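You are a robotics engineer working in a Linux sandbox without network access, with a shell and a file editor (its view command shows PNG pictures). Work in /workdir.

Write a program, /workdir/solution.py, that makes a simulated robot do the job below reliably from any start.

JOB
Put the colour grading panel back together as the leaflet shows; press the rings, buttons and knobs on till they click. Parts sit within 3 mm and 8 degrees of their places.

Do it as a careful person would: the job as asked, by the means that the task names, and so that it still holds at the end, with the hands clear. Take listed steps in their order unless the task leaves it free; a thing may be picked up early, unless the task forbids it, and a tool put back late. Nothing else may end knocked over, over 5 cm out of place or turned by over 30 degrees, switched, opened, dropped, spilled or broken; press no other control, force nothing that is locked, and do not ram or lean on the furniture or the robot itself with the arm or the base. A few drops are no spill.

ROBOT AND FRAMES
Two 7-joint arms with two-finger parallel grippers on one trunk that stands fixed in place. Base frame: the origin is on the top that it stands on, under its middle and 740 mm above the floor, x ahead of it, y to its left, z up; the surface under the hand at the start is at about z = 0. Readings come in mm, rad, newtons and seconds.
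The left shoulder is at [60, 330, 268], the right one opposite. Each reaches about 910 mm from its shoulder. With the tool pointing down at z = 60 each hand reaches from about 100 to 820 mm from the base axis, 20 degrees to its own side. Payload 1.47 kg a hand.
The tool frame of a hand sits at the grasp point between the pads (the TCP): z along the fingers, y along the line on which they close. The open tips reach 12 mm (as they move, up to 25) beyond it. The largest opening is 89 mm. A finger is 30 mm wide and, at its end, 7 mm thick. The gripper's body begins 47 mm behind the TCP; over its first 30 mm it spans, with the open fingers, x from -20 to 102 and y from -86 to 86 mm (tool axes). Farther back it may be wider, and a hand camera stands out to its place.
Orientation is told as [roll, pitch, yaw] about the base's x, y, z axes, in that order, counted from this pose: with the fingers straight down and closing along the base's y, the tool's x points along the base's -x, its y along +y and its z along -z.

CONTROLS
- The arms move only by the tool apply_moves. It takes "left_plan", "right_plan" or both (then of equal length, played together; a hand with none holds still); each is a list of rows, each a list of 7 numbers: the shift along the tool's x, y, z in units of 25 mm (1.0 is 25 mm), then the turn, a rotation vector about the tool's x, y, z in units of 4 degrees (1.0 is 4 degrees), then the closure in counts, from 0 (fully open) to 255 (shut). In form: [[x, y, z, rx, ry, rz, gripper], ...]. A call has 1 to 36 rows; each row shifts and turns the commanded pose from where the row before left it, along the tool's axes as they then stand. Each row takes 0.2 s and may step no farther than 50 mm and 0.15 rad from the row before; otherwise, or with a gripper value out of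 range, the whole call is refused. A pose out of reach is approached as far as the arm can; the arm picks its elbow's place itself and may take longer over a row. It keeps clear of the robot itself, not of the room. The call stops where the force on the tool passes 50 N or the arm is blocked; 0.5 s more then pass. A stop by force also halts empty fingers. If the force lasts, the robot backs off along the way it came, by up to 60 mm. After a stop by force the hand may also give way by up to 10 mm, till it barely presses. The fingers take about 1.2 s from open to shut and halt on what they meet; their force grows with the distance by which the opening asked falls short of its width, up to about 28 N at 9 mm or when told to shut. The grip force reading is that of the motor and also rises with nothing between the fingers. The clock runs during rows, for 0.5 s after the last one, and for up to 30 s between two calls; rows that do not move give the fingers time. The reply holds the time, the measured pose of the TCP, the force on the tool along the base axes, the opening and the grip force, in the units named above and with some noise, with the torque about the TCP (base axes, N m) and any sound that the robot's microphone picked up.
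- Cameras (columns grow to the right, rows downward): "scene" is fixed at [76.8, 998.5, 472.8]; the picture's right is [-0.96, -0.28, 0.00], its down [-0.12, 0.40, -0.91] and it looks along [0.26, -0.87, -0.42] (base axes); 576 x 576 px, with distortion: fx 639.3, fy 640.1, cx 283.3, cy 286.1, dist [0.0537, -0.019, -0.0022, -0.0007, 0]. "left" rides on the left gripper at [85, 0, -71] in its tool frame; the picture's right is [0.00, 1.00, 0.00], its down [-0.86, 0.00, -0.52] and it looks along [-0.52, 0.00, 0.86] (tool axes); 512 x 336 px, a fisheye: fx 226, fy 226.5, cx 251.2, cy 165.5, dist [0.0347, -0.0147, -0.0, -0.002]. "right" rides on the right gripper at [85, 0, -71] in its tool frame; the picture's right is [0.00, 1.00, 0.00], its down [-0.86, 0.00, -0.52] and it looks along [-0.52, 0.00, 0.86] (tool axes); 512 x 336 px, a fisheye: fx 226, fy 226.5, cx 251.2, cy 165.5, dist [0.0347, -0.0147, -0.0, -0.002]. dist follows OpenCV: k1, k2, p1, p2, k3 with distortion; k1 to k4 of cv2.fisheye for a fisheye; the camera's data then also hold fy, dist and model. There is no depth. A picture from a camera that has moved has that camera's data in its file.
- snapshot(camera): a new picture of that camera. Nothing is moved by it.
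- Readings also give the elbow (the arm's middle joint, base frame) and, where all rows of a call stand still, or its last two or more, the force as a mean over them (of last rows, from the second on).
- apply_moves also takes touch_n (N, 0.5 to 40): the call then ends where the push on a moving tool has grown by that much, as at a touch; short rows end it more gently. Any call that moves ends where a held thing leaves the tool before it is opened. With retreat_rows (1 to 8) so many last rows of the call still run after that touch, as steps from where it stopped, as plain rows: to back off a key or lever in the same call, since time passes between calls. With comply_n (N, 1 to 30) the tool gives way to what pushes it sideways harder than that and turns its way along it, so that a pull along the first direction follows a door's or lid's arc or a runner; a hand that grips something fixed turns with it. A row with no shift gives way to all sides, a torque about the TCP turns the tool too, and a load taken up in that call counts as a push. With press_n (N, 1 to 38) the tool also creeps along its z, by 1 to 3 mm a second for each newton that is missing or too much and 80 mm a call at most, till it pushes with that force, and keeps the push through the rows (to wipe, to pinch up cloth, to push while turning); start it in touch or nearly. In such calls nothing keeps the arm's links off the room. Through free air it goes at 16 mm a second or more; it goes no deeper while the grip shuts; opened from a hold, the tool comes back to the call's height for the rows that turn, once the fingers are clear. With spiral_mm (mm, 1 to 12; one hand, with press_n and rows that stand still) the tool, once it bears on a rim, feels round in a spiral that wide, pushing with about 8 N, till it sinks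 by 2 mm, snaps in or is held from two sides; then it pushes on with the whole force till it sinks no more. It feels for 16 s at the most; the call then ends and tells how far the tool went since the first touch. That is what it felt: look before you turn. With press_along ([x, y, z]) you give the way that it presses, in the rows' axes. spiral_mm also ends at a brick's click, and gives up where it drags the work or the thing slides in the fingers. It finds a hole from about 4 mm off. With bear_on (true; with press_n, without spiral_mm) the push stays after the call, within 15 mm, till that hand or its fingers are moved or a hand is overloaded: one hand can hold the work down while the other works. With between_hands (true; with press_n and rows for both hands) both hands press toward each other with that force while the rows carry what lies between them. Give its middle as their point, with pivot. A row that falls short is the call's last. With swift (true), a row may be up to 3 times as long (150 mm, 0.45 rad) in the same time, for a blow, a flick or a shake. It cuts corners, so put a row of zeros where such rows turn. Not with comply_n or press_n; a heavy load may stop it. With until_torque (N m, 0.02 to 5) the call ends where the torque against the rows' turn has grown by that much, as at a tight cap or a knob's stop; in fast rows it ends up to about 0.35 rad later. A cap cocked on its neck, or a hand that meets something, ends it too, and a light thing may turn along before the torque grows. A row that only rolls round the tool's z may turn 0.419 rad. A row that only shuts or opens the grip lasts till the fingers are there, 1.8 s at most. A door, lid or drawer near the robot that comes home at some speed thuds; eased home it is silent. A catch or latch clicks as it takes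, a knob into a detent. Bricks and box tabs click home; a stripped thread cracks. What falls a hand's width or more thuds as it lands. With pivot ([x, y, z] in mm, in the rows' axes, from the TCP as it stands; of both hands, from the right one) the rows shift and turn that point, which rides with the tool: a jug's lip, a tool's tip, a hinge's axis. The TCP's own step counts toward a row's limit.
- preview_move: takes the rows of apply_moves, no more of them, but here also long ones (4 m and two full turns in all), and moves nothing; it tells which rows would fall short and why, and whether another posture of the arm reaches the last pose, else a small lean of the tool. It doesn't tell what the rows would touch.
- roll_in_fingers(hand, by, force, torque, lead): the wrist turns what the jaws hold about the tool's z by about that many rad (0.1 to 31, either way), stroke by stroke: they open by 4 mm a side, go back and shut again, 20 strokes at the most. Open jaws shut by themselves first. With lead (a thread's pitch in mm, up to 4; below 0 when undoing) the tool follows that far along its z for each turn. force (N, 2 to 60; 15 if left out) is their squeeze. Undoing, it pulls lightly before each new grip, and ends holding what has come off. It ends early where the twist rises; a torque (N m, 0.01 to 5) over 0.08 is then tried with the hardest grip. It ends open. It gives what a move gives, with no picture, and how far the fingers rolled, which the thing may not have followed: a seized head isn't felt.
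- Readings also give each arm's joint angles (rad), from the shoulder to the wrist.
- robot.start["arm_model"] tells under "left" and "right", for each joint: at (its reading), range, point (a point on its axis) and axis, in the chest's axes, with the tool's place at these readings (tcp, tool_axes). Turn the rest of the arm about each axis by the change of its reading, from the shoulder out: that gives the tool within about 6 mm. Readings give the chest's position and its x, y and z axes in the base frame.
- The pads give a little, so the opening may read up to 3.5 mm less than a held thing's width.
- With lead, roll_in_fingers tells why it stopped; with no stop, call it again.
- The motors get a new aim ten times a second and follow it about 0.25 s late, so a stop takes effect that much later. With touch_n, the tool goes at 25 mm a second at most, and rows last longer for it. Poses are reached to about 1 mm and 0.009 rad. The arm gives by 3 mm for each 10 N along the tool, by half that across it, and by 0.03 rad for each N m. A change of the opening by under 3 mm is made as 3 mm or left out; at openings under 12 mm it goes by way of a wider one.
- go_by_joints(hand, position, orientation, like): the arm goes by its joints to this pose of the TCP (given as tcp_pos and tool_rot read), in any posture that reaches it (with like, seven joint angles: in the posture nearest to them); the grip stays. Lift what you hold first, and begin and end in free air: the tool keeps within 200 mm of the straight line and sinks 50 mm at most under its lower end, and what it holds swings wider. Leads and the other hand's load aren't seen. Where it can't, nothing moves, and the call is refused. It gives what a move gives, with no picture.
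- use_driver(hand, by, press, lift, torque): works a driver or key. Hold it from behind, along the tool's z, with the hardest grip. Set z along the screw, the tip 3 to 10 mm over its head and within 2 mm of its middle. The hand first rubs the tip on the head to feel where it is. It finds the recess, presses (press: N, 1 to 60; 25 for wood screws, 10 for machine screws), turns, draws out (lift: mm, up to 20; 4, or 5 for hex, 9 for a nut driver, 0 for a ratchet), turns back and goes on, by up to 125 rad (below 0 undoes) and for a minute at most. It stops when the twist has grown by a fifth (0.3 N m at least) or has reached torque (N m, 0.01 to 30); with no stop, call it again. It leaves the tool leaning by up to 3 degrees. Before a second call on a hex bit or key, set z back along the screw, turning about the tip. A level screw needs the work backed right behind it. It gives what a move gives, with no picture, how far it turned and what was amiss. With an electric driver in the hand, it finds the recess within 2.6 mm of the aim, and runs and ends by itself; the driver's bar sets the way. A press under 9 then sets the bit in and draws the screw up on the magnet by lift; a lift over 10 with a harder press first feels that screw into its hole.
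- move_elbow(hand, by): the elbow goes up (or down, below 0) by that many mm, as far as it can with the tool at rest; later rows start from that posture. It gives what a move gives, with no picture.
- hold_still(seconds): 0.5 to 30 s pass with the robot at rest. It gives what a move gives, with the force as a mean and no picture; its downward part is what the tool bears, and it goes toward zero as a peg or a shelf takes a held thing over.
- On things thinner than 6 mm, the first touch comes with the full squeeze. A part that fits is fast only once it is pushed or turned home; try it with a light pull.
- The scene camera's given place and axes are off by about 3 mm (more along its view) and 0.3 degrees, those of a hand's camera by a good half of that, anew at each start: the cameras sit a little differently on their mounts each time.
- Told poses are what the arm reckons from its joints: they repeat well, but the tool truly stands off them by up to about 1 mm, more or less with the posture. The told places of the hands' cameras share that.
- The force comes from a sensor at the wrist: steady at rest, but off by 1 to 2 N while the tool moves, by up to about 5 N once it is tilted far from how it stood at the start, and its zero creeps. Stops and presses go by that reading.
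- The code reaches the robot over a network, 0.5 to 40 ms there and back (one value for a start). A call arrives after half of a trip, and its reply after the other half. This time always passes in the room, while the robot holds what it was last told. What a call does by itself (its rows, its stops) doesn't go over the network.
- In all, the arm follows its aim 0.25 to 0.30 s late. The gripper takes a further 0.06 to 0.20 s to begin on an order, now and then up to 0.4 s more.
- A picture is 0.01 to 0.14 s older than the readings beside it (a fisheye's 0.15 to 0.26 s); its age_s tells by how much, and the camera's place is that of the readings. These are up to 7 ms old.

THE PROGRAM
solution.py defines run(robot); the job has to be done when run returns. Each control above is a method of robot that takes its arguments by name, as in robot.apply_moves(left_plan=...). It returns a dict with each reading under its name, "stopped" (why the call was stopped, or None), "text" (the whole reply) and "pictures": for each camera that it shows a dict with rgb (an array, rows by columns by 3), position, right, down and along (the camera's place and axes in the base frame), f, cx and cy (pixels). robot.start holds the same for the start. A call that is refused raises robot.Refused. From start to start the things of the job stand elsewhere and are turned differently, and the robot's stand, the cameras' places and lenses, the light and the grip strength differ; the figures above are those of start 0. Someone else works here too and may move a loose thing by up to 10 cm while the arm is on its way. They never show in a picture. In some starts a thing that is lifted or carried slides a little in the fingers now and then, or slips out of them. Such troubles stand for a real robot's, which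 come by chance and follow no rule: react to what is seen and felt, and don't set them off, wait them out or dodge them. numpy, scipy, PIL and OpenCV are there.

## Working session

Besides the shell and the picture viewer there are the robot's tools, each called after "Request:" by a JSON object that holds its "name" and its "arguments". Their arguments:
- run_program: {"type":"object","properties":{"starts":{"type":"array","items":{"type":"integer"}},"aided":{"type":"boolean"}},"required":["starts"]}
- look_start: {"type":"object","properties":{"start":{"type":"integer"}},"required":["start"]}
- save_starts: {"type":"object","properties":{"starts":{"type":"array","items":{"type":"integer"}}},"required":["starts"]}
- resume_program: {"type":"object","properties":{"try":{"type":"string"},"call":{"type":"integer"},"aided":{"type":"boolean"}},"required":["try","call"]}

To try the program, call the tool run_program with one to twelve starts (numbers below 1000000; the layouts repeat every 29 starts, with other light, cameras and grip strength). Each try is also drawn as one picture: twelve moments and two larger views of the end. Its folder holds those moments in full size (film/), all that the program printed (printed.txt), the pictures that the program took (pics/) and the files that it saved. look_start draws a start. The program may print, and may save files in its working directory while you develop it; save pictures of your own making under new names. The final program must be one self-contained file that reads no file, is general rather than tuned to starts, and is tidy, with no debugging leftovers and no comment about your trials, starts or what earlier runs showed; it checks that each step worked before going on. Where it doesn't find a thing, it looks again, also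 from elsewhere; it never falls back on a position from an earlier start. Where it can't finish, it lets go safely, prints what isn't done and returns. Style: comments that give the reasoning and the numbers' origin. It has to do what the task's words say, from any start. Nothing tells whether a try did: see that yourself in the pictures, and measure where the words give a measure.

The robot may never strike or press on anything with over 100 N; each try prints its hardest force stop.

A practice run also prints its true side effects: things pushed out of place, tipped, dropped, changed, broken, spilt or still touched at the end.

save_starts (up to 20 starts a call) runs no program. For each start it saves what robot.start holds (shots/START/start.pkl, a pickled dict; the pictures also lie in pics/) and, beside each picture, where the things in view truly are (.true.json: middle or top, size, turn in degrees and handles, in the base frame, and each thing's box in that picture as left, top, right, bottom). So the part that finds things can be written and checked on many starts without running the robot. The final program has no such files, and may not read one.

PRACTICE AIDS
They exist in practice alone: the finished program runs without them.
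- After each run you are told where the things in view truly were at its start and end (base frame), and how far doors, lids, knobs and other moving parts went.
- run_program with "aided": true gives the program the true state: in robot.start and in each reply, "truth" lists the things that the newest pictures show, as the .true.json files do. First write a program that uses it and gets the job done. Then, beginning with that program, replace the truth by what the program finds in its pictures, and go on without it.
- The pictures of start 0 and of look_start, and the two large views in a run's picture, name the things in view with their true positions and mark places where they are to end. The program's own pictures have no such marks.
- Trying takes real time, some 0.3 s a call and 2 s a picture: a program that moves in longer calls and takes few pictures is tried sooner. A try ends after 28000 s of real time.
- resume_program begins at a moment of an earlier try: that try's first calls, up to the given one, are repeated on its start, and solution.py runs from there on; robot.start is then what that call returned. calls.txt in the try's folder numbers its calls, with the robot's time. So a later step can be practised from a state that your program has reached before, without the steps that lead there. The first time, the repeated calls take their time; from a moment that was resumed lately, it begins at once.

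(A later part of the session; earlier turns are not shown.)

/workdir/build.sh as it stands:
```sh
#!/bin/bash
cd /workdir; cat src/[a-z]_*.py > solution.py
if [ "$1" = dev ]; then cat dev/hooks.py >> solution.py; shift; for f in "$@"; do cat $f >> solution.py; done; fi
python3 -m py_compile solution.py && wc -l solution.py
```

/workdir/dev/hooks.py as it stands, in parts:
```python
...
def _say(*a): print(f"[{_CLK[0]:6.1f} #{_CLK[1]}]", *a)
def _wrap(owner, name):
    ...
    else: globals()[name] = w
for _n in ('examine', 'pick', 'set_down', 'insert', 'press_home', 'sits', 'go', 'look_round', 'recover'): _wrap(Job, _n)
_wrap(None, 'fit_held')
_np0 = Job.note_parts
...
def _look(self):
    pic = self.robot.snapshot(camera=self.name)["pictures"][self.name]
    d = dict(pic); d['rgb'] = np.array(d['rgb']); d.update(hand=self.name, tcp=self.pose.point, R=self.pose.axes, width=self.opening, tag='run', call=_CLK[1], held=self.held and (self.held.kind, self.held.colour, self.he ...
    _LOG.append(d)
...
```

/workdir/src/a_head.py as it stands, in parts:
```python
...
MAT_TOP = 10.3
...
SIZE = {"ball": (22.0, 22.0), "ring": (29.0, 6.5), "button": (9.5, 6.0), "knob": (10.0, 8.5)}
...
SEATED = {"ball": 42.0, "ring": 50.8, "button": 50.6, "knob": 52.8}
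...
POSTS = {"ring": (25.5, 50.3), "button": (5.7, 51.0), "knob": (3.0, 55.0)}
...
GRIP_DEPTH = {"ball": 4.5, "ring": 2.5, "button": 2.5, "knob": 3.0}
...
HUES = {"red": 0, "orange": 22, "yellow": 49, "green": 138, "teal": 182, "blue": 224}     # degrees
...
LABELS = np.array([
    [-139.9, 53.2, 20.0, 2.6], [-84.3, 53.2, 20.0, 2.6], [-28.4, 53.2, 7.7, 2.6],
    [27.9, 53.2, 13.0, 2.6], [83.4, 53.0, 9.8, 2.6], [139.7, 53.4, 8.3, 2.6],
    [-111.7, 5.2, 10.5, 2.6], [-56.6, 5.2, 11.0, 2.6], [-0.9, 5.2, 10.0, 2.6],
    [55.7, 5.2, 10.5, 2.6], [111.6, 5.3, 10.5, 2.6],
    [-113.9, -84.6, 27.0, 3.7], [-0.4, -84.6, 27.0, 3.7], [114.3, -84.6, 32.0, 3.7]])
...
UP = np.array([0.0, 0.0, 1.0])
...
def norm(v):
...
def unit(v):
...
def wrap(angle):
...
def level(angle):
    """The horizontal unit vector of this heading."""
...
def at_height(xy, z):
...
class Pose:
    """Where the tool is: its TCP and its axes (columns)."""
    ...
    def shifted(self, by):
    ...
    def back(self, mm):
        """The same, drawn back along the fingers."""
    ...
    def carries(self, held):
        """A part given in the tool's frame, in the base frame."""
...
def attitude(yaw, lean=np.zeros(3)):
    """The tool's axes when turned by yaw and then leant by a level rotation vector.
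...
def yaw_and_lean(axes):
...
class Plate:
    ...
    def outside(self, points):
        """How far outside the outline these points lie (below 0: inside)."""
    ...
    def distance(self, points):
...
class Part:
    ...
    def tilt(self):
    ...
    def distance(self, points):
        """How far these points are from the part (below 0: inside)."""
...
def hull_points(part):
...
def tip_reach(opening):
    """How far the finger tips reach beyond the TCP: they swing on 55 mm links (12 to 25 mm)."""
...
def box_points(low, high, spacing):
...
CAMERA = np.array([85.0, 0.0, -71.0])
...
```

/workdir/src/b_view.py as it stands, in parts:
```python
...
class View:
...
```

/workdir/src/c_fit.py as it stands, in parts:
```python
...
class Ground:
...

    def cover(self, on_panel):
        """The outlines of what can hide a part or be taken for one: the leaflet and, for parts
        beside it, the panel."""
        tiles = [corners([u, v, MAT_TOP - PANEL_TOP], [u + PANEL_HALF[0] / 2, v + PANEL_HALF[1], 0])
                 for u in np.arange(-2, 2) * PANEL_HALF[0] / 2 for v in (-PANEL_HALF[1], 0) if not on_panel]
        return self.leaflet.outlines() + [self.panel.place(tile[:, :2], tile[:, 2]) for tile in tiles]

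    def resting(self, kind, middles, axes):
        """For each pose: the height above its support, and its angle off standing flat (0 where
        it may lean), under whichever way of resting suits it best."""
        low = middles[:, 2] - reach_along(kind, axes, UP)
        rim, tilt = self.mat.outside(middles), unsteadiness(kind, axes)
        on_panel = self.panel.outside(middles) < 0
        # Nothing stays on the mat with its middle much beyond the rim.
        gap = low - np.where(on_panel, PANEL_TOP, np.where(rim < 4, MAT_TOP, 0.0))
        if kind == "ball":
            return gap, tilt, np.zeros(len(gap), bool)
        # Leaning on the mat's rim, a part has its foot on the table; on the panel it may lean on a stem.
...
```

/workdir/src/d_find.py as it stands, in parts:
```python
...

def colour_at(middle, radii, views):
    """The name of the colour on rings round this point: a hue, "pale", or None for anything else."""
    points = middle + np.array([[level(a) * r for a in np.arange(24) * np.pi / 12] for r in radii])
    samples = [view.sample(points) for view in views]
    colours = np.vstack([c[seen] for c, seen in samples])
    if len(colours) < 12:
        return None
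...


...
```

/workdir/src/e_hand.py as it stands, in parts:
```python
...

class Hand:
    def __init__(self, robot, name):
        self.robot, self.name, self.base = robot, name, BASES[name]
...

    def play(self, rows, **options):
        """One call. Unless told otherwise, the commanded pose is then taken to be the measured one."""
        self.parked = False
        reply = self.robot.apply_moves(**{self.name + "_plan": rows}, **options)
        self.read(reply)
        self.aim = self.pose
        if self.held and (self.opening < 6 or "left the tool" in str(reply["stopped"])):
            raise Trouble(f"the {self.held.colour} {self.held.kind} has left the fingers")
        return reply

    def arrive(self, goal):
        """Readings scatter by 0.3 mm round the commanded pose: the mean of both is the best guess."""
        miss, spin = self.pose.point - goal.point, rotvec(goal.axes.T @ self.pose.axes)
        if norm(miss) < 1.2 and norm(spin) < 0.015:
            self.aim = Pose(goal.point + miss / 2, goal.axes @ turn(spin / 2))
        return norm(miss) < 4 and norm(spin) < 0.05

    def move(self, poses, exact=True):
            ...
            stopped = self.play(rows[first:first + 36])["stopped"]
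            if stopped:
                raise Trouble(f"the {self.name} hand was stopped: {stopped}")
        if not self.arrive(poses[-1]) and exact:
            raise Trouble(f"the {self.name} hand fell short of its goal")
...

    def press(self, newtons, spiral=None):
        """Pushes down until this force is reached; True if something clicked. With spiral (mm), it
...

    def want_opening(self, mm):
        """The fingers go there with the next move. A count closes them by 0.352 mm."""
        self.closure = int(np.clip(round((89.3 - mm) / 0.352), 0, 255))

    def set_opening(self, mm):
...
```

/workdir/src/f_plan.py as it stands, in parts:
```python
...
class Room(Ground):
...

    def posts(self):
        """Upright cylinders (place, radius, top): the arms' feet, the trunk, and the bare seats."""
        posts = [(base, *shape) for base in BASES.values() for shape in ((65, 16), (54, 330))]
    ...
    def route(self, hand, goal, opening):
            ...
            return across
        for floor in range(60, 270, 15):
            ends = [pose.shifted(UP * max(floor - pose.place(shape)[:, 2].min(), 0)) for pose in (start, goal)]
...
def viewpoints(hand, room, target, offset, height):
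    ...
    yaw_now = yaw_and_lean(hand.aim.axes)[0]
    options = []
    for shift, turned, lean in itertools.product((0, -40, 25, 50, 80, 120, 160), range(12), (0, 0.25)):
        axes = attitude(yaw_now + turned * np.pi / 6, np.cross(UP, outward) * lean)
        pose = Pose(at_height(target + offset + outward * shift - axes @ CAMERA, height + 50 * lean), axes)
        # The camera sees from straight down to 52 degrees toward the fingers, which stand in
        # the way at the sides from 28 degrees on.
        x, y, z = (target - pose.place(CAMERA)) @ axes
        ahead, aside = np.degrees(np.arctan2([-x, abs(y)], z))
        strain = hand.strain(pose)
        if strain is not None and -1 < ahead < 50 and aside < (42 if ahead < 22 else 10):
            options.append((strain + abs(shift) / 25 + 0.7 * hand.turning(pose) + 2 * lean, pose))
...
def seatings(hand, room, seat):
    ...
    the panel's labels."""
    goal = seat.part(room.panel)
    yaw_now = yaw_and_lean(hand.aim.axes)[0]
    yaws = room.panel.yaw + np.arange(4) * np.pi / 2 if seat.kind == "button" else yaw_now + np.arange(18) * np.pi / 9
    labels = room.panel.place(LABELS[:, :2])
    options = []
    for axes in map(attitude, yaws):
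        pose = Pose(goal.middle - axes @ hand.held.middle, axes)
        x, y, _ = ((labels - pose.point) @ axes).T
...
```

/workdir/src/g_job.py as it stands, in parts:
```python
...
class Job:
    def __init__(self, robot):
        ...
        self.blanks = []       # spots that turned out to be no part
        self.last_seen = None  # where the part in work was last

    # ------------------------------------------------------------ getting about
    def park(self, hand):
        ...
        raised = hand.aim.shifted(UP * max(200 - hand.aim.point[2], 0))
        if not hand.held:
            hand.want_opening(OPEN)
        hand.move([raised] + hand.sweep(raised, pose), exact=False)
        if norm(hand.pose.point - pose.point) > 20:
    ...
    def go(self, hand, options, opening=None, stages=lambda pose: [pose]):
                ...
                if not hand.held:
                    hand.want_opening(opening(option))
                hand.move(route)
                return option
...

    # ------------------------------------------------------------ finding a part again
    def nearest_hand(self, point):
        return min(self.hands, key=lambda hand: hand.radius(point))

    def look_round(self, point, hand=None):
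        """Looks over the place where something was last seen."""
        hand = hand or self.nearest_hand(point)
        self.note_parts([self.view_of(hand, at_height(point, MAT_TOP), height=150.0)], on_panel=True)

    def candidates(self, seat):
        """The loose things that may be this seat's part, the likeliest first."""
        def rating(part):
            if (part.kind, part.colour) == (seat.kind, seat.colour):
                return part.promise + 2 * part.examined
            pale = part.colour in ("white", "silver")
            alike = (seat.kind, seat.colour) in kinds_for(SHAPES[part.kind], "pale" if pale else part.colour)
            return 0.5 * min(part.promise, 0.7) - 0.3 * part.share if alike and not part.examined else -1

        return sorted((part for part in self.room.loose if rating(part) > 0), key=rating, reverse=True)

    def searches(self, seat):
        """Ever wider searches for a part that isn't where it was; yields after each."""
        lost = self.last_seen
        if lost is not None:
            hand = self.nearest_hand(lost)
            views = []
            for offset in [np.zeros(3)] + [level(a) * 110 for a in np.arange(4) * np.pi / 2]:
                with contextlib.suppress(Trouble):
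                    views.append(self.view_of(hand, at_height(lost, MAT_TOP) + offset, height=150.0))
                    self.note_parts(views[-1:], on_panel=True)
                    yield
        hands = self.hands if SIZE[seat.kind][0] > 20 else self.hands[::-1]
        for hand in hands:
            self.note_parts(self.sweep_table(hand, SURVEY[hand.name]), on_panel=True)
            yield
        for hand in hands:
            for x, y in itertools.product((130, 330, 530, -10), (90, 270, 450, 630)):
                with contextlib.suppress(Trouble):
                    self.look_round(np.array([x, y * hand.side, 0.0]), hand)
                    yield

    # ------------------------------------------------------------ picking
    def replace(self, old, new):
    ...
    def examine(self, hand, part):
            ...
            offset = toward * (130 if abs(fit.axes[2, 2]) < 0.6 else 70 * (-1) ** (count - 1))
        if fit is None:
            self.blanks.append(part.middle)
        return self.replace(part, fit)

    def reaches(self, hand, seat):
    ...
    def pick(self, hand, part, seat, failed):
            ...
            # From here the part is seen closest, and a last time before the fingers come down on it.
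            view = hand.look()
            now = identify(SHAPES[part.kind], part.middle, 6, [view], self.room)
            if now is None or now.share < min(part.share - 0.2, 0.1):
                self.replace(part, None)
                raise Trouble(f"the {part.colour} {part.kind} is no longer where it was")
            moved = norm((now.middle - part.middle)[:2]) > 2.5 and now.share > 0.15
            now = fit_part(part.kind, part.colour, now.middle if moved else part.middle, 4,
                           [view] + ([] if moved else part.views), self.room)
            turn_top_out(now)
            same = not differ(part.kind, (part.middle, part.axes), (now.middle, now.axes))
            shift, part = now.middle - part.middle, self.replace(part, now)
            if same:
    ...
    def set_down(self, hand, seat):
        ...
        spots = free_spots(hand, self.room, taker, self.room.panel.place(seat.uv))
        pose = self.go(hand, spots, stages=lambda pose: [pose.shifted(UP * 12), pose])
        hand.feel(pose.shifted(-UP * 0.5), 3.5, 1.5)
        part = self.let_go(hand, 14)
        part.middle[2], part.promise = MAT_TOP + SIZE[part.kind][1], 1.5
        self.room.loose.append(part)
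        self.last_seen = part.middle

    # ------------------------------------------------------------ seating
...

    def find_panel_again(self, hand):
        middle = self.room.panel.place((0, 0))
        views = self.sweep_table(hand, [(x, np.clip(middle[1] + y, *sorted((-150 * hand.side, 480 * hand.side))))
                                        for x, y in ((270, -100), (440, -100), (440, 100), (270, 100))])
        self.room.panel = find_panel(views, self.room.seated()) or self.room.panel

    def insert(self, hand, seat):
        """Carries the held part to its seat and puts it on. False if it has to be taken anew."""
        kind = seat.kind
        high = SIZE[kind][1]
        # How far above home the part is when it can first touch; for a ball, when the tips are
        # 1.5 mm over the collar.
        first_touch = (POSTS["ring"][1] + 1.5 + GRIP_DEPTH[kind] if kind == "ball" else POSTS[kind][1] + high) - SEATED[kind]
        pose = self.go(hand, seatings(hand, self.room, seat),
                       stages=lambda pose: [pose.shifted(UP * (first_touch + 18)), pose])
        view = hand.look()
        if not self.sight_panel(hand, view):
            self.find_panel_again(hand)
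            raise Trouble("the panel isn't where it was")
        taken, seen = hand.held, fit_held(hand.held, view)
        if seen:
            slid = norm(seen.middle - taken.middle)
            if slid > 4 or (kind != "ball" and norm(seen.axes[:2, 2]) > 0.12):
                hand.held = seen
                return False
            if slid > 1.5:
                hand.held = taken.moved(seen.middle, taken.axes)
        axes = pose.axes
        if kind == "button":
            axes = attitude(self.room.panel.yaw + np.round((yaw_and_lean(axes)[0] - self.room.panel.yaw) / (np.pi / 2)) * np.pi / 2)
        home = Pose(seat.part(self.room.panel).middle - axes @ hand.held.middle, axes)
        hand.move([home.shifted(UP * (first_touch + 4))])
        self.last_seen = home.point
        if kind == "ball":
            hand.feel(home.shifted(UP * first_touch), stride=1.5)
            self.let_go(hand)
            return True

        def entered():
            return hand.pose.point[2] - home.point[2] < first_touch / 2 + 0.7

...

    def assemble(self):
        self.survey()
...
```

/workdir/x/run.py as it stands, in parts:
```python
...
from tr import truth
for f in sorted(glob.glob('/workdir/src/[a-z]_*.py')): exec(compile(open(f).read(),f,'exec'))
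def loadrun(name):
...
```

View /workdir/v/a.png

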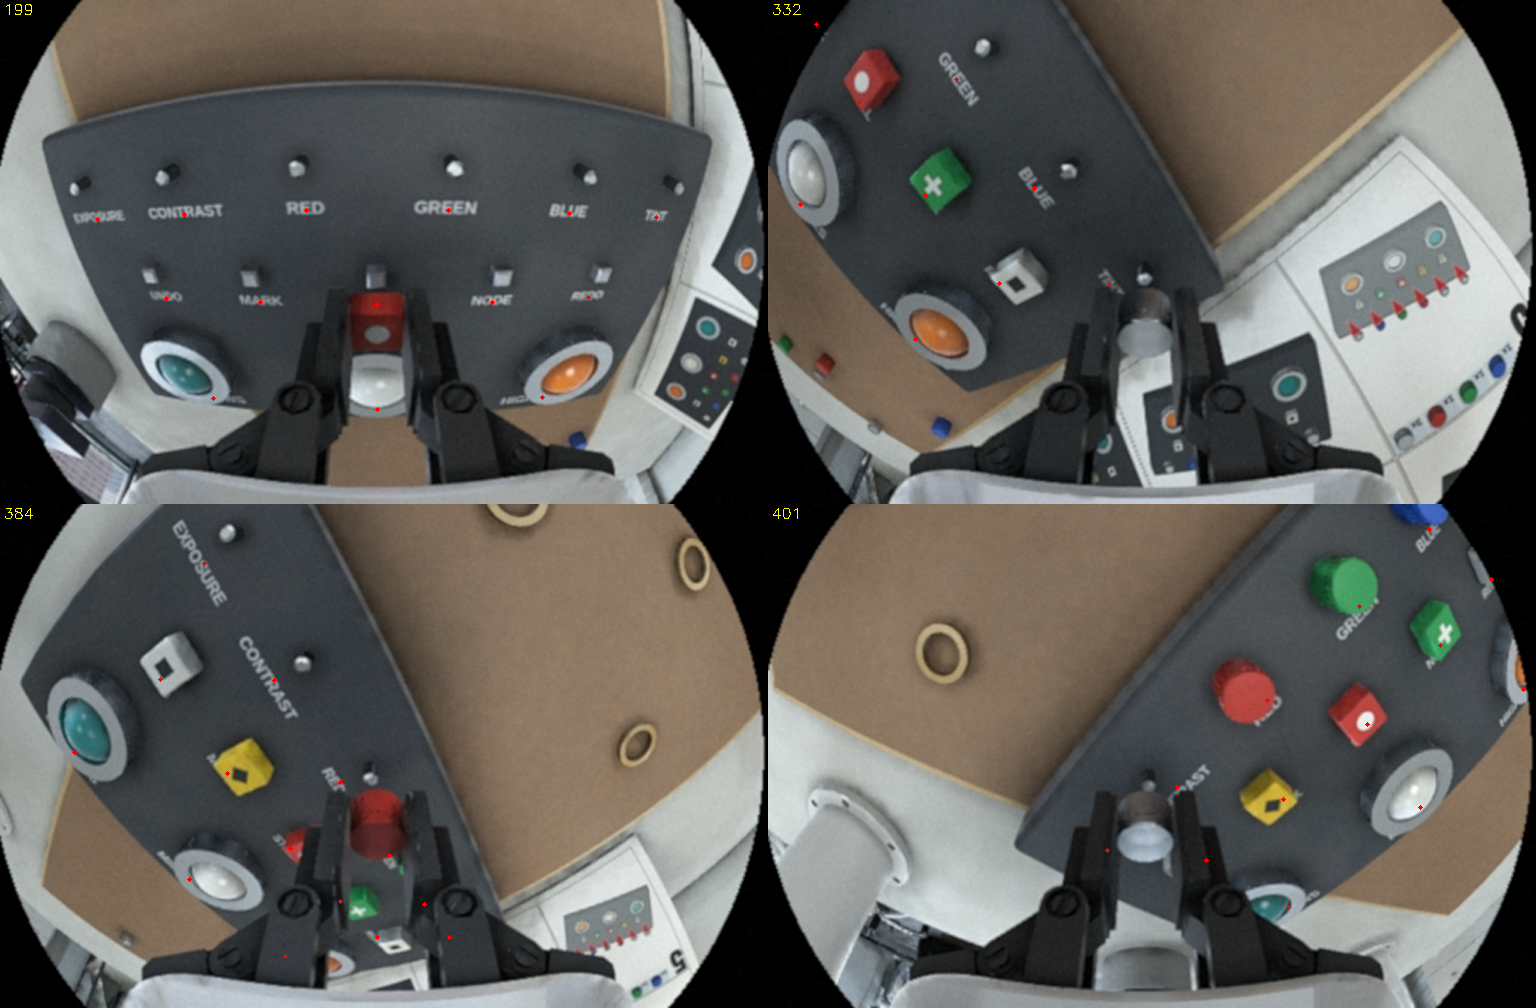

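```bash
cd /workdir && python3 - <<'E'
import re
def sub(p,a,b,n=1):
    s=open(p).read(); assert s.count(a)>=1,(p,a); assert n!=1 or s.count(a)==1,(p,a,s.count(a)); open(p,'w').write(s.replace(a,b))
def between(p,a,b,new):
    s=open(p).read(); i=s.index(a); j=s.index(b,i) if b else len(s); open(p,'w').write(s[:i]+new+s[j:])
p='src/e_hand.py'
sub(p,'''class Hand:
''','''class Missing(Trouble):
    """A part isn't where it should be; it was last seen at place."""

    def __init__(self, part, place, how):
        super().__init__(f"the {part.colour} {part.kind} {how}")
        self.place = place


class Hand:
''')
between(p,'    def play(self','    def arrive','''    def play(self, rows, **options):
        """One call. Unless told otherwise, the commanded pose is then taken to be the measured one."""
        self.parked = False
        reply = self.robot.apply_moves(**{self.name + "_plan": rows}, **options)
        self.read(reply)
        if self.held and "left the tool" in str(reply["stopped"]):
            # Empty fingers need 1.2 s to shut.
            self.read(self.robot.apply_moves(**{self.name + "_plan": self.still(6)}))
        self.aim = self.pose
        if self.held and self.opening < 4:
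            part, self.held = self.held, None
            raise Missing(part, self.pose.point, "has slipped out of the fingers")
        return reply

''')
sub(p,'''            if stopped:
                raise Trouble(f"the {self.name} hand was stopped: {stopped}")
''','''            if stopped and not self.held and "left the tool" in stopped:
                # Empty fingers have only come off what they touched.
                return self.move(poses[np.argmin([norm(p.point - self.pose.point) for p in poses]):], exact)
            if stopped:
                raise Trouble(f"the {self.name} hand was stopped: {stopped}")
''')
between(p,'    def press(self','    def want_opening','''    def work_in(self, newtons):
        """Feels round in a spiral for the way in and pushes the held part down; True if it clicked."""
        return clicks(self.play(self.still(2), press_n=newtons, spiral_mm=4))

    def press(self, newtons):
        """Pushes down until this force is reached; True if something clicked. Arm and fingers give
        by 0.3 to 0.6 mm a newton and a stop comes 0.25 s late, so at 1 mm a row the force
        overshoots by 4 N at the most. The last row takes the load off at once."""
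        rows = [[0.0, 0.0, mm / 25, 0.0, 0.0, 0.0, self.closure] for mm in [1] * int(0.6 * newtons + 6) + [-8]]
        return clicks(self.play(rows, touch_n=newtons, retreat_rows=1))

''')
sub(p,'''class Hand:
''','''def clicks(reply):
    return any(sound in reply["text"].partition("heard:")[2] for sound in ("snap", "click"))


class Hand:
''')
sub(p,'''        self.closure = int(np.clip(round((89.3 - mm) / 0.352), 0, 255))
''','''        if not self.held:
            self.closure = int(np.clip(round((89.3 - mm) / 0.352), 0, 255))
''')

p='src/f_plan.py'
sub(p,'''    def posts(self):
''','''    def cover(self, on_panel):
        return super().cover(on_panel) + [hull_points(part) for part in self.seated() if on_panel]

    def legible(self, pose):
        """How many labels the hand's camera sees from this pose: those between the fingers and the
        picture's top edge that no seated part hides."""
        outline = box_points([-1, -1], [1, 1], (0.4, 2)) * (LABELS[:, None, 2:] + 2.5)
        points = self.panel.place(LABELS[:, None, :2] + outline)
        x, y, _ = np.moveaxis((points - pose.point) @ pose.axes, -1, 0)
        clear = (x > 10) & (x < 105) & (np.abs(y) < 120)
        rays = pose.place(CAMERA) - points
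        for part, height in itertools.product(self.seated(), (6, 12, 17)):
            clear &= part.distance(points + rays * height / rays[..., 2:]) > 0.5
        return clear.all(1).sum()

    def posts(self):
''')
between(p,'    labels = room.panel.place(LABELS[:, :2])\n    options',None,'''    options = []
    for axes in map(attitude, yaws):
        pose = Pose(goal.middle - axes @ hand.held.middle, axes)
        strain = hand.strain(pose)
        if strain is not None:
            options.append((strain + 0.5 * hand.turning(pose) + 12 / (1 + room.legible(pose.shifted(UP * 28))), pose))
    return cheapest(options, lambda pose: tightness(-room.leaflet.inside(pose.place(BODY)).max() - 6))


''')
sub(p,'for floor in range(60, 270, 15):','for floor in range(70, 270, 15):')

p='src/g_job.py'
sub(p,"        self.last_seen = None  # where the part in work was last\n","")
sub(p,'''        if not hand.held:
            hand.want_opening(OPEN)
        hand.move([raised] + hand.sweep(raised, pose), exact=False)''','''        hand.want_opening(OPEN)
        hand.move([raised] + hand.sweep(raised, pose), exact=False)''')
sub(p,'''                if not hand.held:
                    hand.want_opening(opening(option))
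''','''                hand.want_opening(opening(option))
''')
between(p,'    # ------------------------------------------------------------ finding a part again','    # ------------------------------------------------------------ picking','''    # ------------------------------------------------------------ finding a part again
    def look_over(self, point):
        hand = min(self.hands, key=lambda hand: hand.radius(point))
        with contextlib.suppress(Trouble):
            self.note_parts([self.view_of(hand, at_height(point, MAT_TOP), height=150.0)], on_panel=True)

    def accounted_for(self, seat):
        """Whether a clear enough loose part is known for every empty seat like this one."""
        def alike(things):
            return sum((thing.kind, thing.colour) == (seat.kind, seat.colour) for thing in things)

        return alike(p for p in self.room.loose if p.promise > 0.55) >= alike(s for s in self.seats if not s.filled)

    def hunt(self, seat, place):
        """Looks for a part where it went missing, then all round: it may be 100 mm off, or have rolled."""
        for offset in [np.zeros(3)] + [level(a) * 110 for a in np.arange(4) * np.pi / 2]:
            self.look_over(place + offset)
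            if self.accounted_for(seat):
                return

    def searches(self, seat):
        """Ever wider searches of the whole table; yields after each."""
        hands = self.hands if SIZE[seat.kind][0] > 20 else self.hands[::-1]
        for hand in hands:
            self.note_parts(self.sweep_table(hand, SURVEY[hand.name]), on_panel=True)
            yield True
        for hand, x, y in itertools.product(hands, (130, 330, 530, -10), (90, 270, 450, 630)):
            self.look_over(np.array([x, y * hand.side, 0.0]))
            yield True

    def candidates(self, seat):
        """The loose things that may be this seat's part, the likeliest first."""
        def rating(part):
            if (part.kind, part.colour) == (seat.kind, seat.colour):
                return part.promise + 2 * part.examined
            pale = part.colour in ("white", "silver")
            alike = (seat.kind, seat.colour) in kinds_for(SHAPES[part.kind], "pale" if pale else part.colour)
            return 0.5 * min(part.promise, 0.7) - 0.3 * part.share if alike and not part.examined else -1

        return sorted((part for part in self.room.loose if rating(part) > 0), key=rating, reverse=True)

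''')
sub(p,'''        if fit is None:
            self.blanks.append(part.middle)
        return self.replace(part, fit)
''','''        if fit and not any(overlap(fit, seated) for seated in self.room.seated() if seated.kind == fit.kind):
            return self.replace(part, fit)
        self.blanks.append(part.middle)
        self.replace(part, None)
        if part.promise > 0.55:
            raise Missing(part, part.middle, "is no longer where it was")
        return None
''')
between(p,'            view = hand.look()\n            now = identify','            turn_top_out(now)','''            view = hand.look()
            now = identify(SHAPES[part.kind], part.middle, 6, [view], self.room)
            if now is None or now.share < min(part.share - 0.2, 0.1):
                self.replace(part, None)
                raise Missing(part, part.middle, "is no longer where it was")
            # One view tells only what is across its line of sight.
            if norm(np.cross(now.middle - part.middle, unit(view.eye - part.middle))) > 2.5 and now.share > 0.15:
                self.replace(part, now)
                raise Trouble(f"the {part.colour} {part.kind} has moved")
            now = fit_part(part.kind, part.colour, part.middle, 4, [view] + part.views, self.room)
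''')
sub(p,"stages=lambda pose: [pose.shifted(UP * 12), pose])\n        hand.feel(pose.shifted(-UP * 0.5), 3.5, 1.5)","stages=lambda pose: [pose.shifted(UP * 20), pose])\n        hand.feel(pose.shifted(-UP * 0.5), 3.5, 1.5)")
sub(p,"        self.room.loose.append(part)\n        self.last_seen = part.middle\n","        self.room.loose.append(part)\n")
between(p,'    def find_panel_again','    def assemble','''    def find_panel_again(self, hand):
        """From straight above its middle, and if it has been moved far, from all round."""
        middle = self.room.panel.place((0, 20))
        if self.sight_panel(hand, self.view_of(hand, middle, height=120.0)):
            return
        places = [(x, np.clip(middle[1] + y, *sorted((-150 * hand.side, 480 * hand.side))))
                  for x, y in ((270, -100), (440, -100), (440, 100), (270, 100))]
        panel = find_panel(self.sweep_table(hand, places, 170.0))
        if not panel:
            raise Trouble("the panel is not to be found")
        self.room.panel = panel

    def insert(self, hand, seat):
        """Carries the held part to its seat and puts it on. False if it has to be taken anew."""
        kind = seat.kind
        # How far above home the part is when it can first touch; for a ball, when the tips are
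        # 1.5 mm over the collar.
        first_touch = (POSTS["ring"][1] + 1.5 + GRIP_DEPTH[kind] if kind == "ball"
                       else POSTS[kind][1] + SIZE[kind][1]) - SEATED[kind]
        for last_try in (False, True):
            pose = self.go(hand, seatings(hand, self.room, seat),
                           stages=lambda pose: [pose.shifted(UP * (first_touch + 18)), pose])
            view = hand.look()
            if self.sight_panel(hand, view) or last_try:
                break
            self.find_panel_again(hand)
        if has_slid(hand.held, view):
            return False
        axes = pose.axes
        if kind == "button":
            yaw = yaw_and_lean(axes)[0]
            axes = attitude(yaw + wrap(4 * (self.room.panel.yaw - yaw)) / 4)
        home = Pose(seat.part(self.room.panel).middle - axes @ hand.held.middle, axes)

        def above():
            return hand.pose.point[2] - home.point[2]

        hand.move([home.shifted(UP * (first_touch + 16))])
        if hand.feel(home.shifted(UP * (first_touch if kind == "ball" else -3)), 5, 1.5) and above() > first_touch + 5:
            raise Trouble("something is in the way on the seat")
        clicked = False
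        if kind in ("button", "knob") or (kind == "ring" and above() > 3):
            # A ring slides in the fingers before it clicks, so it is only worked onto its collar.
            clicked = hand.work_in(12 if kind == "ring" else 20)
            if not clicked and above() > first_touch / 2 + 0.7:
                hand.move([hand.aim.shifted(UP * 25)], exact=False)
                return False
        place = hand.pose.carries(hand.held).middle
        self.let_go(hand)
        if clicked or (kind != "ball" and self.press_home(hand, seat, place)):
            seat.filled = True
        elif kind == "ball" and self.shows(seat, [hand.look()]):
            seat.filled = True
        else:
            raise Missing(seat, place, "isn't home")
        return True

    def press_home(self, hand, seat, place):
        """Presses on the top of a part that is on its seat but hasn't clicked: on a ring with a
        finger on each side of the ball, else with the fingers shut."""
        opening = 41 if seat.kind == "ring" else 0
        axes = attitude(yaw_and_lean(hand.aim.axes)[0])
        top = Pose(at_height(place, SEATED[seat.kind] + 1.5 + SIZE[seat.kind][1] + tip_reach(opening)), axes)
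        hand.move([top.shifted(UP * 16)])
        hand.set_opening(opening)
        for newtons in (25, 33):
            hand.move([top.shifted(UP * 3)])
            clicked = hand.press(newtons)
            hand.move([hand.aim.shifted(UP * 15)], exact=False)
            if clicked:
                return True
        return False

    def shows(self, seat, views):
        """Whether the views show this seat's colour where its part's top should be. White and
        silver have to be clearly brighter than the panel round them."""
        part = seat.part(self.room.panel)
        top = part.middle + UP * SIZE[seat.kind][1] * (0.8 if seat.kind == "ball" else 1)
        radii = {"ball": (4, 9), "ring": (23, 25)}.get(seat.kind, (6, 7))
        for view in best_views(views, top, 2):
            if seat.colour in HUES:
                if colour_at(top, radii, [view]) == seat.colour:
                    return True
            elif np.median(samples_round(top, radii, [view])) > 1.35 * np.percentile(
                    samples_round(self.room.panel.place(np.array(seat.uv) * 0.8), (25, 35), [view]), 30):
                return True
        return False

    def recover(self, hand, seat):
        """After a mishap: gets the hand clear, with nothing in it, and into its usual posture."""
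        for _ in range(3):
            with contextlib.suppress(Trouble):
                if hand.pose.point[2] < 110:
                    hand.set_opening(hand.opening + 12 if hand.opening > 4 else 0)
                    hand.move([hand.aim.back(25)], exact=False)
                if hand.held:
                    self.set_down(hand, seat)
                break
        if not hand.held:
            self.park(hand)

    def attempt(self, seat, part, failed):
        """One try with this loose part; it may end with the part set down for a better grasp."""
        hand = self.hand_for(part, seat)
        part = self.examine(hand, part)
        if not part or (part.kind, part.colour) != (seat.kind, seat.colour):
            return
        home = seat.part(self.room.panel)
        if norm(part.middle - home.middle) < 4 and part.tilt() < 0.15:
            # It is on its seat already. If the hardest press brings no click, it had clicked before.
            self.go(hand, seatings(hand, self.room, seat), stages=lambda pose: [pose.shifted(UP * 40), pose])
            if seat.kind != "ball":
                self.press_home(hand, seat, part.middle)
            seat.filled = self.shows(seat, [hand.look()])
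            self.replace(part, None)
        elif not (self.pick(hand, part, seat, failed).direct and self.insert(hand, seat)):
            self.set_down(hand, seat)

    def fill(self, seat):
        """Gets this seat's part onto it, whatever it takes on the way."""
        failed, searches, troubles = [], self.searches(seat), 0
        for _ in range(40):
            try:
                while not self.candidates(seat):
                    if not next(searches, False):
                        return
                self.attempt(seat, self.candidates(seat)[0], failed)
            except Trouble as trouble:
                print(f"{seat.colour} {seat.kind}: {trouble}")
                troubles += 1
                for hand in self.hands:
                    if not hand.parked:
                        self.recover(hand, seat)
                if any(hand.held for hand in self.hands):
                    raise
                if isinstance(trouble, Missing):
                    self.hunt(seat, trouble.place)
            if seat.filled or troubles > 8:
                return

''')
p='src/f_plan.py'
sub(p,'''    goal = seat.part(room.panel)
''','''    goal = seat.part(room.panel)
    middle = hand.held.middle if hand.held else UP * 20
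''')
sub(p,"pose = Pose(goal.middle - axes @ hand.held.middle, axes)","pose = Pose(goal.middle - axes @ middle, axes)")

p='src/d_find.py'
sub(p,'''def colour_at(middle, radii, views):
    """The name of the colour on rings round this point: a hue, "pale", or None for anything else."""
    points = middle + np.array([[level(a) * r for a in np.arange(24) * np.pi / 12] for r in radii])
    samples = [view.sample(points) for view in views]
    colours = np.vstack([c[seen] for c, seen in samples])
''','''def samples_round(middle, radii, views):
    """The colours that the views show on level rings round this point."""
    points = middle + np.array([[level(a) * r for a in np.arange(24) * np.pi / 12] for r in radii])
    return np.vstack([colours[seen] for colours, seen in (view.sample(points) for view in views)])


def colour_at(middle, radii, views):
    """The name of the colour on rings round this point: a hue, "pale", or None for anything else."""
    colours = samples_round(middle, radii, views)
''')
s=open(p).read()
s+='''def has_slid(held, view):
    """Whether the part has clearly shifted or tilted between the fingers since it was taken."""
    seen = fit_held(held, view)
    if seen is None:
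        return False
    across_sight = norm(np.cross(seen.middle - held.middle, unit(held.middle - CAMERA)))
    return across_sight > 2.5 or (held.kind != "ball" and norm(seen.axes[:2, 2]) > 0.2)


'''
open(p,'w').write(s)

p='dev/hooks.py'
sub(p,"'sits', 'go', 'look_round', 'recover')","'shows', 'go', 'hunt', 'recover', 'find_panel_again')")
sub(p,"_wrap(None, 'fit_held')","""_TR = [None]
def _true(point):
    T = [t for t in (_TR[0] or []) if 'grading' not in t['name']]
    return min(T, key=lambda t: norm(np.array(t['centre']) - point)) if T else None
_fh0 = fit_held
def fit_held(held, view):
    r = _fh0(held, view); t = _true(Pose(view.tcp, view.tool).place(held.middle))
    _say('held', held.kind, held.middle.round(1), 'seen', r and ((r.middle - held.middle).round(1), 'perp %.1f' % norm(np.cross(r.middle - held.middle, unit(held.middle - CAMERA))), 'T%.0f' % np.degrees(np.pi - r.tilt())), *(('TRUE', ((np.array(t['centre']) - view.tcp) @ view.tool - held.middle).round(1), 'T%s' % t['tilt']) if t else ()))
    return r
_ex0 = Job.examine
def _ex(self, hand, part):
    r = _ex0(self, hand, part); t = _true((r or part).middle)
    if t and (not r or norm(r.middle - t['centre']) > 2.6 or abs(np.degrees(r.tilt()) - t['tilt']) > 8 and r.kind != 'ball' or r.kind not in t['name']): _say('  TRUE', t['name'], t['centre'], 'T', t['tilt'])
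    return r
Job.examine = _ex""")
sub(p,'''    pic = self.robot.snapshot(camera=self.name)["pictures"][self.name]
    d = dict(pic);''','''    rep = self.robot.snapshot(camera=self.name); pic = rep["pictures"][self.name]; _TR[0] = rep.get('truth')
    d = dict(pic); d['truth'] = _TR[0];''')
E
tail -3 src/d_find.py; ./build.sh dev; cat > ed.py <<'E'
def sub(p,a,b,n=1):
    s=open(p).read(); assert s.count(a)>=1,(p,a); assert n!=1 or s.count(a)==1,(p,a,s.count(a)); open(p,'w').write(s.replace(a,b))
def between(p,a,b,new):
    s=open(p).read(); i=s.index(a); j=s.index(b,i) if b else len(s); open(p,'w').write(s[:i]+new+s[j:])
A,B,C,D,E,F,G=['/workdir/src/'+n for n in ('a_head.py','b_view.py','c_fit.py','d_find.py','e_hand.py','f_plan.py','g_job.py')]
H='/workdir/dev/hooks.py'
E
python3 - <<'E'
exec(open('/workdir/x/run.py').read())
# test shows() and legible() on the logged pictures
for name in ('010_start5','010_start1'):
    V,room=loadrun(name)
    job=Job.__new__(Job); job.room=room
    for v in V:
        if v.held and v.tcp[2]>85 and room.panel.outside(v.tcp)<0:
            p,n=settle_panel(room.panel,[v],(4,2))
            if n>=2: room.panel=p
            print(v.call,v.held.kind,''.join(('Y' if job.shows(s,[v]) else 'n') if best_views([v],s.part(room.panel).middle,1) and v.steepness(s.part(room.panel).middle)>0.7 else '.' for s in room.seats))
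E
```

```text
    return across_sight > 2.5 or (held.kind != "ball" and norm(seen.axes[:2, 2]) > 0.2)


2095 solution.py
50 ball nY.nn............
67 ball YY.nn.nn....n....
84 ball ..Y..n....n.....n
102 ball ..Y..n...nn....n.
120 ring .YY.nn.nnn...nn..
140 ring nY.nY.nn....n....
160 ring ..n..n....n.....n
199 button .......nYn..nnnn.
230 button Y..Y..nY...nn....
247 button ........YnY..nnnn
267 button ........YYY..nnnn
284 button ......YY...nnn...
315 button .........YY...nnn
332 knob ........YYY...nnn
350 knob .......YYY...nnY.
367 knob .......YY...nnY..
384 knob ......YY...nnY...
401 knob .......YY...nYY..
405 knob .YY.YY..nYY...YYY
409 knob YY.YY.YYYY.nnYY..
435 knob .......YYY..nYY..
439 knob .YY.YY...YY....YY
443 knob YY.YY.YYYY.nYYY..
525 knob .......YY...nYY..
529 knob .YY.YY...YY...YYY
533 knob YY.YY.YYYY.nYYY..
566 knob ......YYY..nnY...
53 ball Yn.nY.nn....n....
70 ball .Yn.nn..nn....n..
87 ball ..Y..n...nn....n.
104 ring nY.n..nnn..n.....
124 ring .Y..n.nnnn.....n.
144 ring .Yn..n..nnn.....n
166 button .........nY...nnn
351 button YY.YY.nnY...nn...
368 button Y..Y..nY...nn....
399 button YY.YY.YY.........
416 knob ..Y......nY...nnn
433 knob ..Y..Y..YnY..nnY.
450 knob ..Y..Y.YYnY..nnY.
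467 knob ..Y..Y.YYnY..nnY.
498 knob ......YYYn..nnY..
515 knob .Y..Y.YYY..nnY...
532 knob Y..Y..YY...nn....
549 knob Y..Y..YY...nY....
numpy/_core/fromnumeric.py:3860: RuntimeWarning: Mean of empty slice.
  return _methods._mean(a, axis=axis, dtype=dtype,
numpy/_core/_methods.py:144: RuntimeWarning: invalid value encountered in divide
  ret = ret.dtype.type(ret / rcount)
```

```bash
cd /workdir && python3 - <<'E'
exec(open('ed.py').read())
between(G,'        for view in best_views(views, top, 2):\n            if seat.colour in HUES','    def recover','''        for view in best_views(views, top, 2):
            colours = samples_round(top, radii, [view])
            panel = samples_round(self.room.panel.place(np.array(seat.uv) * 0.8), (25, 35), [view])
            if len(colours) >= 24 and len(panel) and (colour_at(top, radii, [view]) == seat.colour if seat.colour in HUES
                                                     else np.percentile(colours, 35) > 1.35 * np.percentile(panel, 30)):
                return True
        return False

''')
E
./build.sh dev
```

```text
2094 solution.py
```

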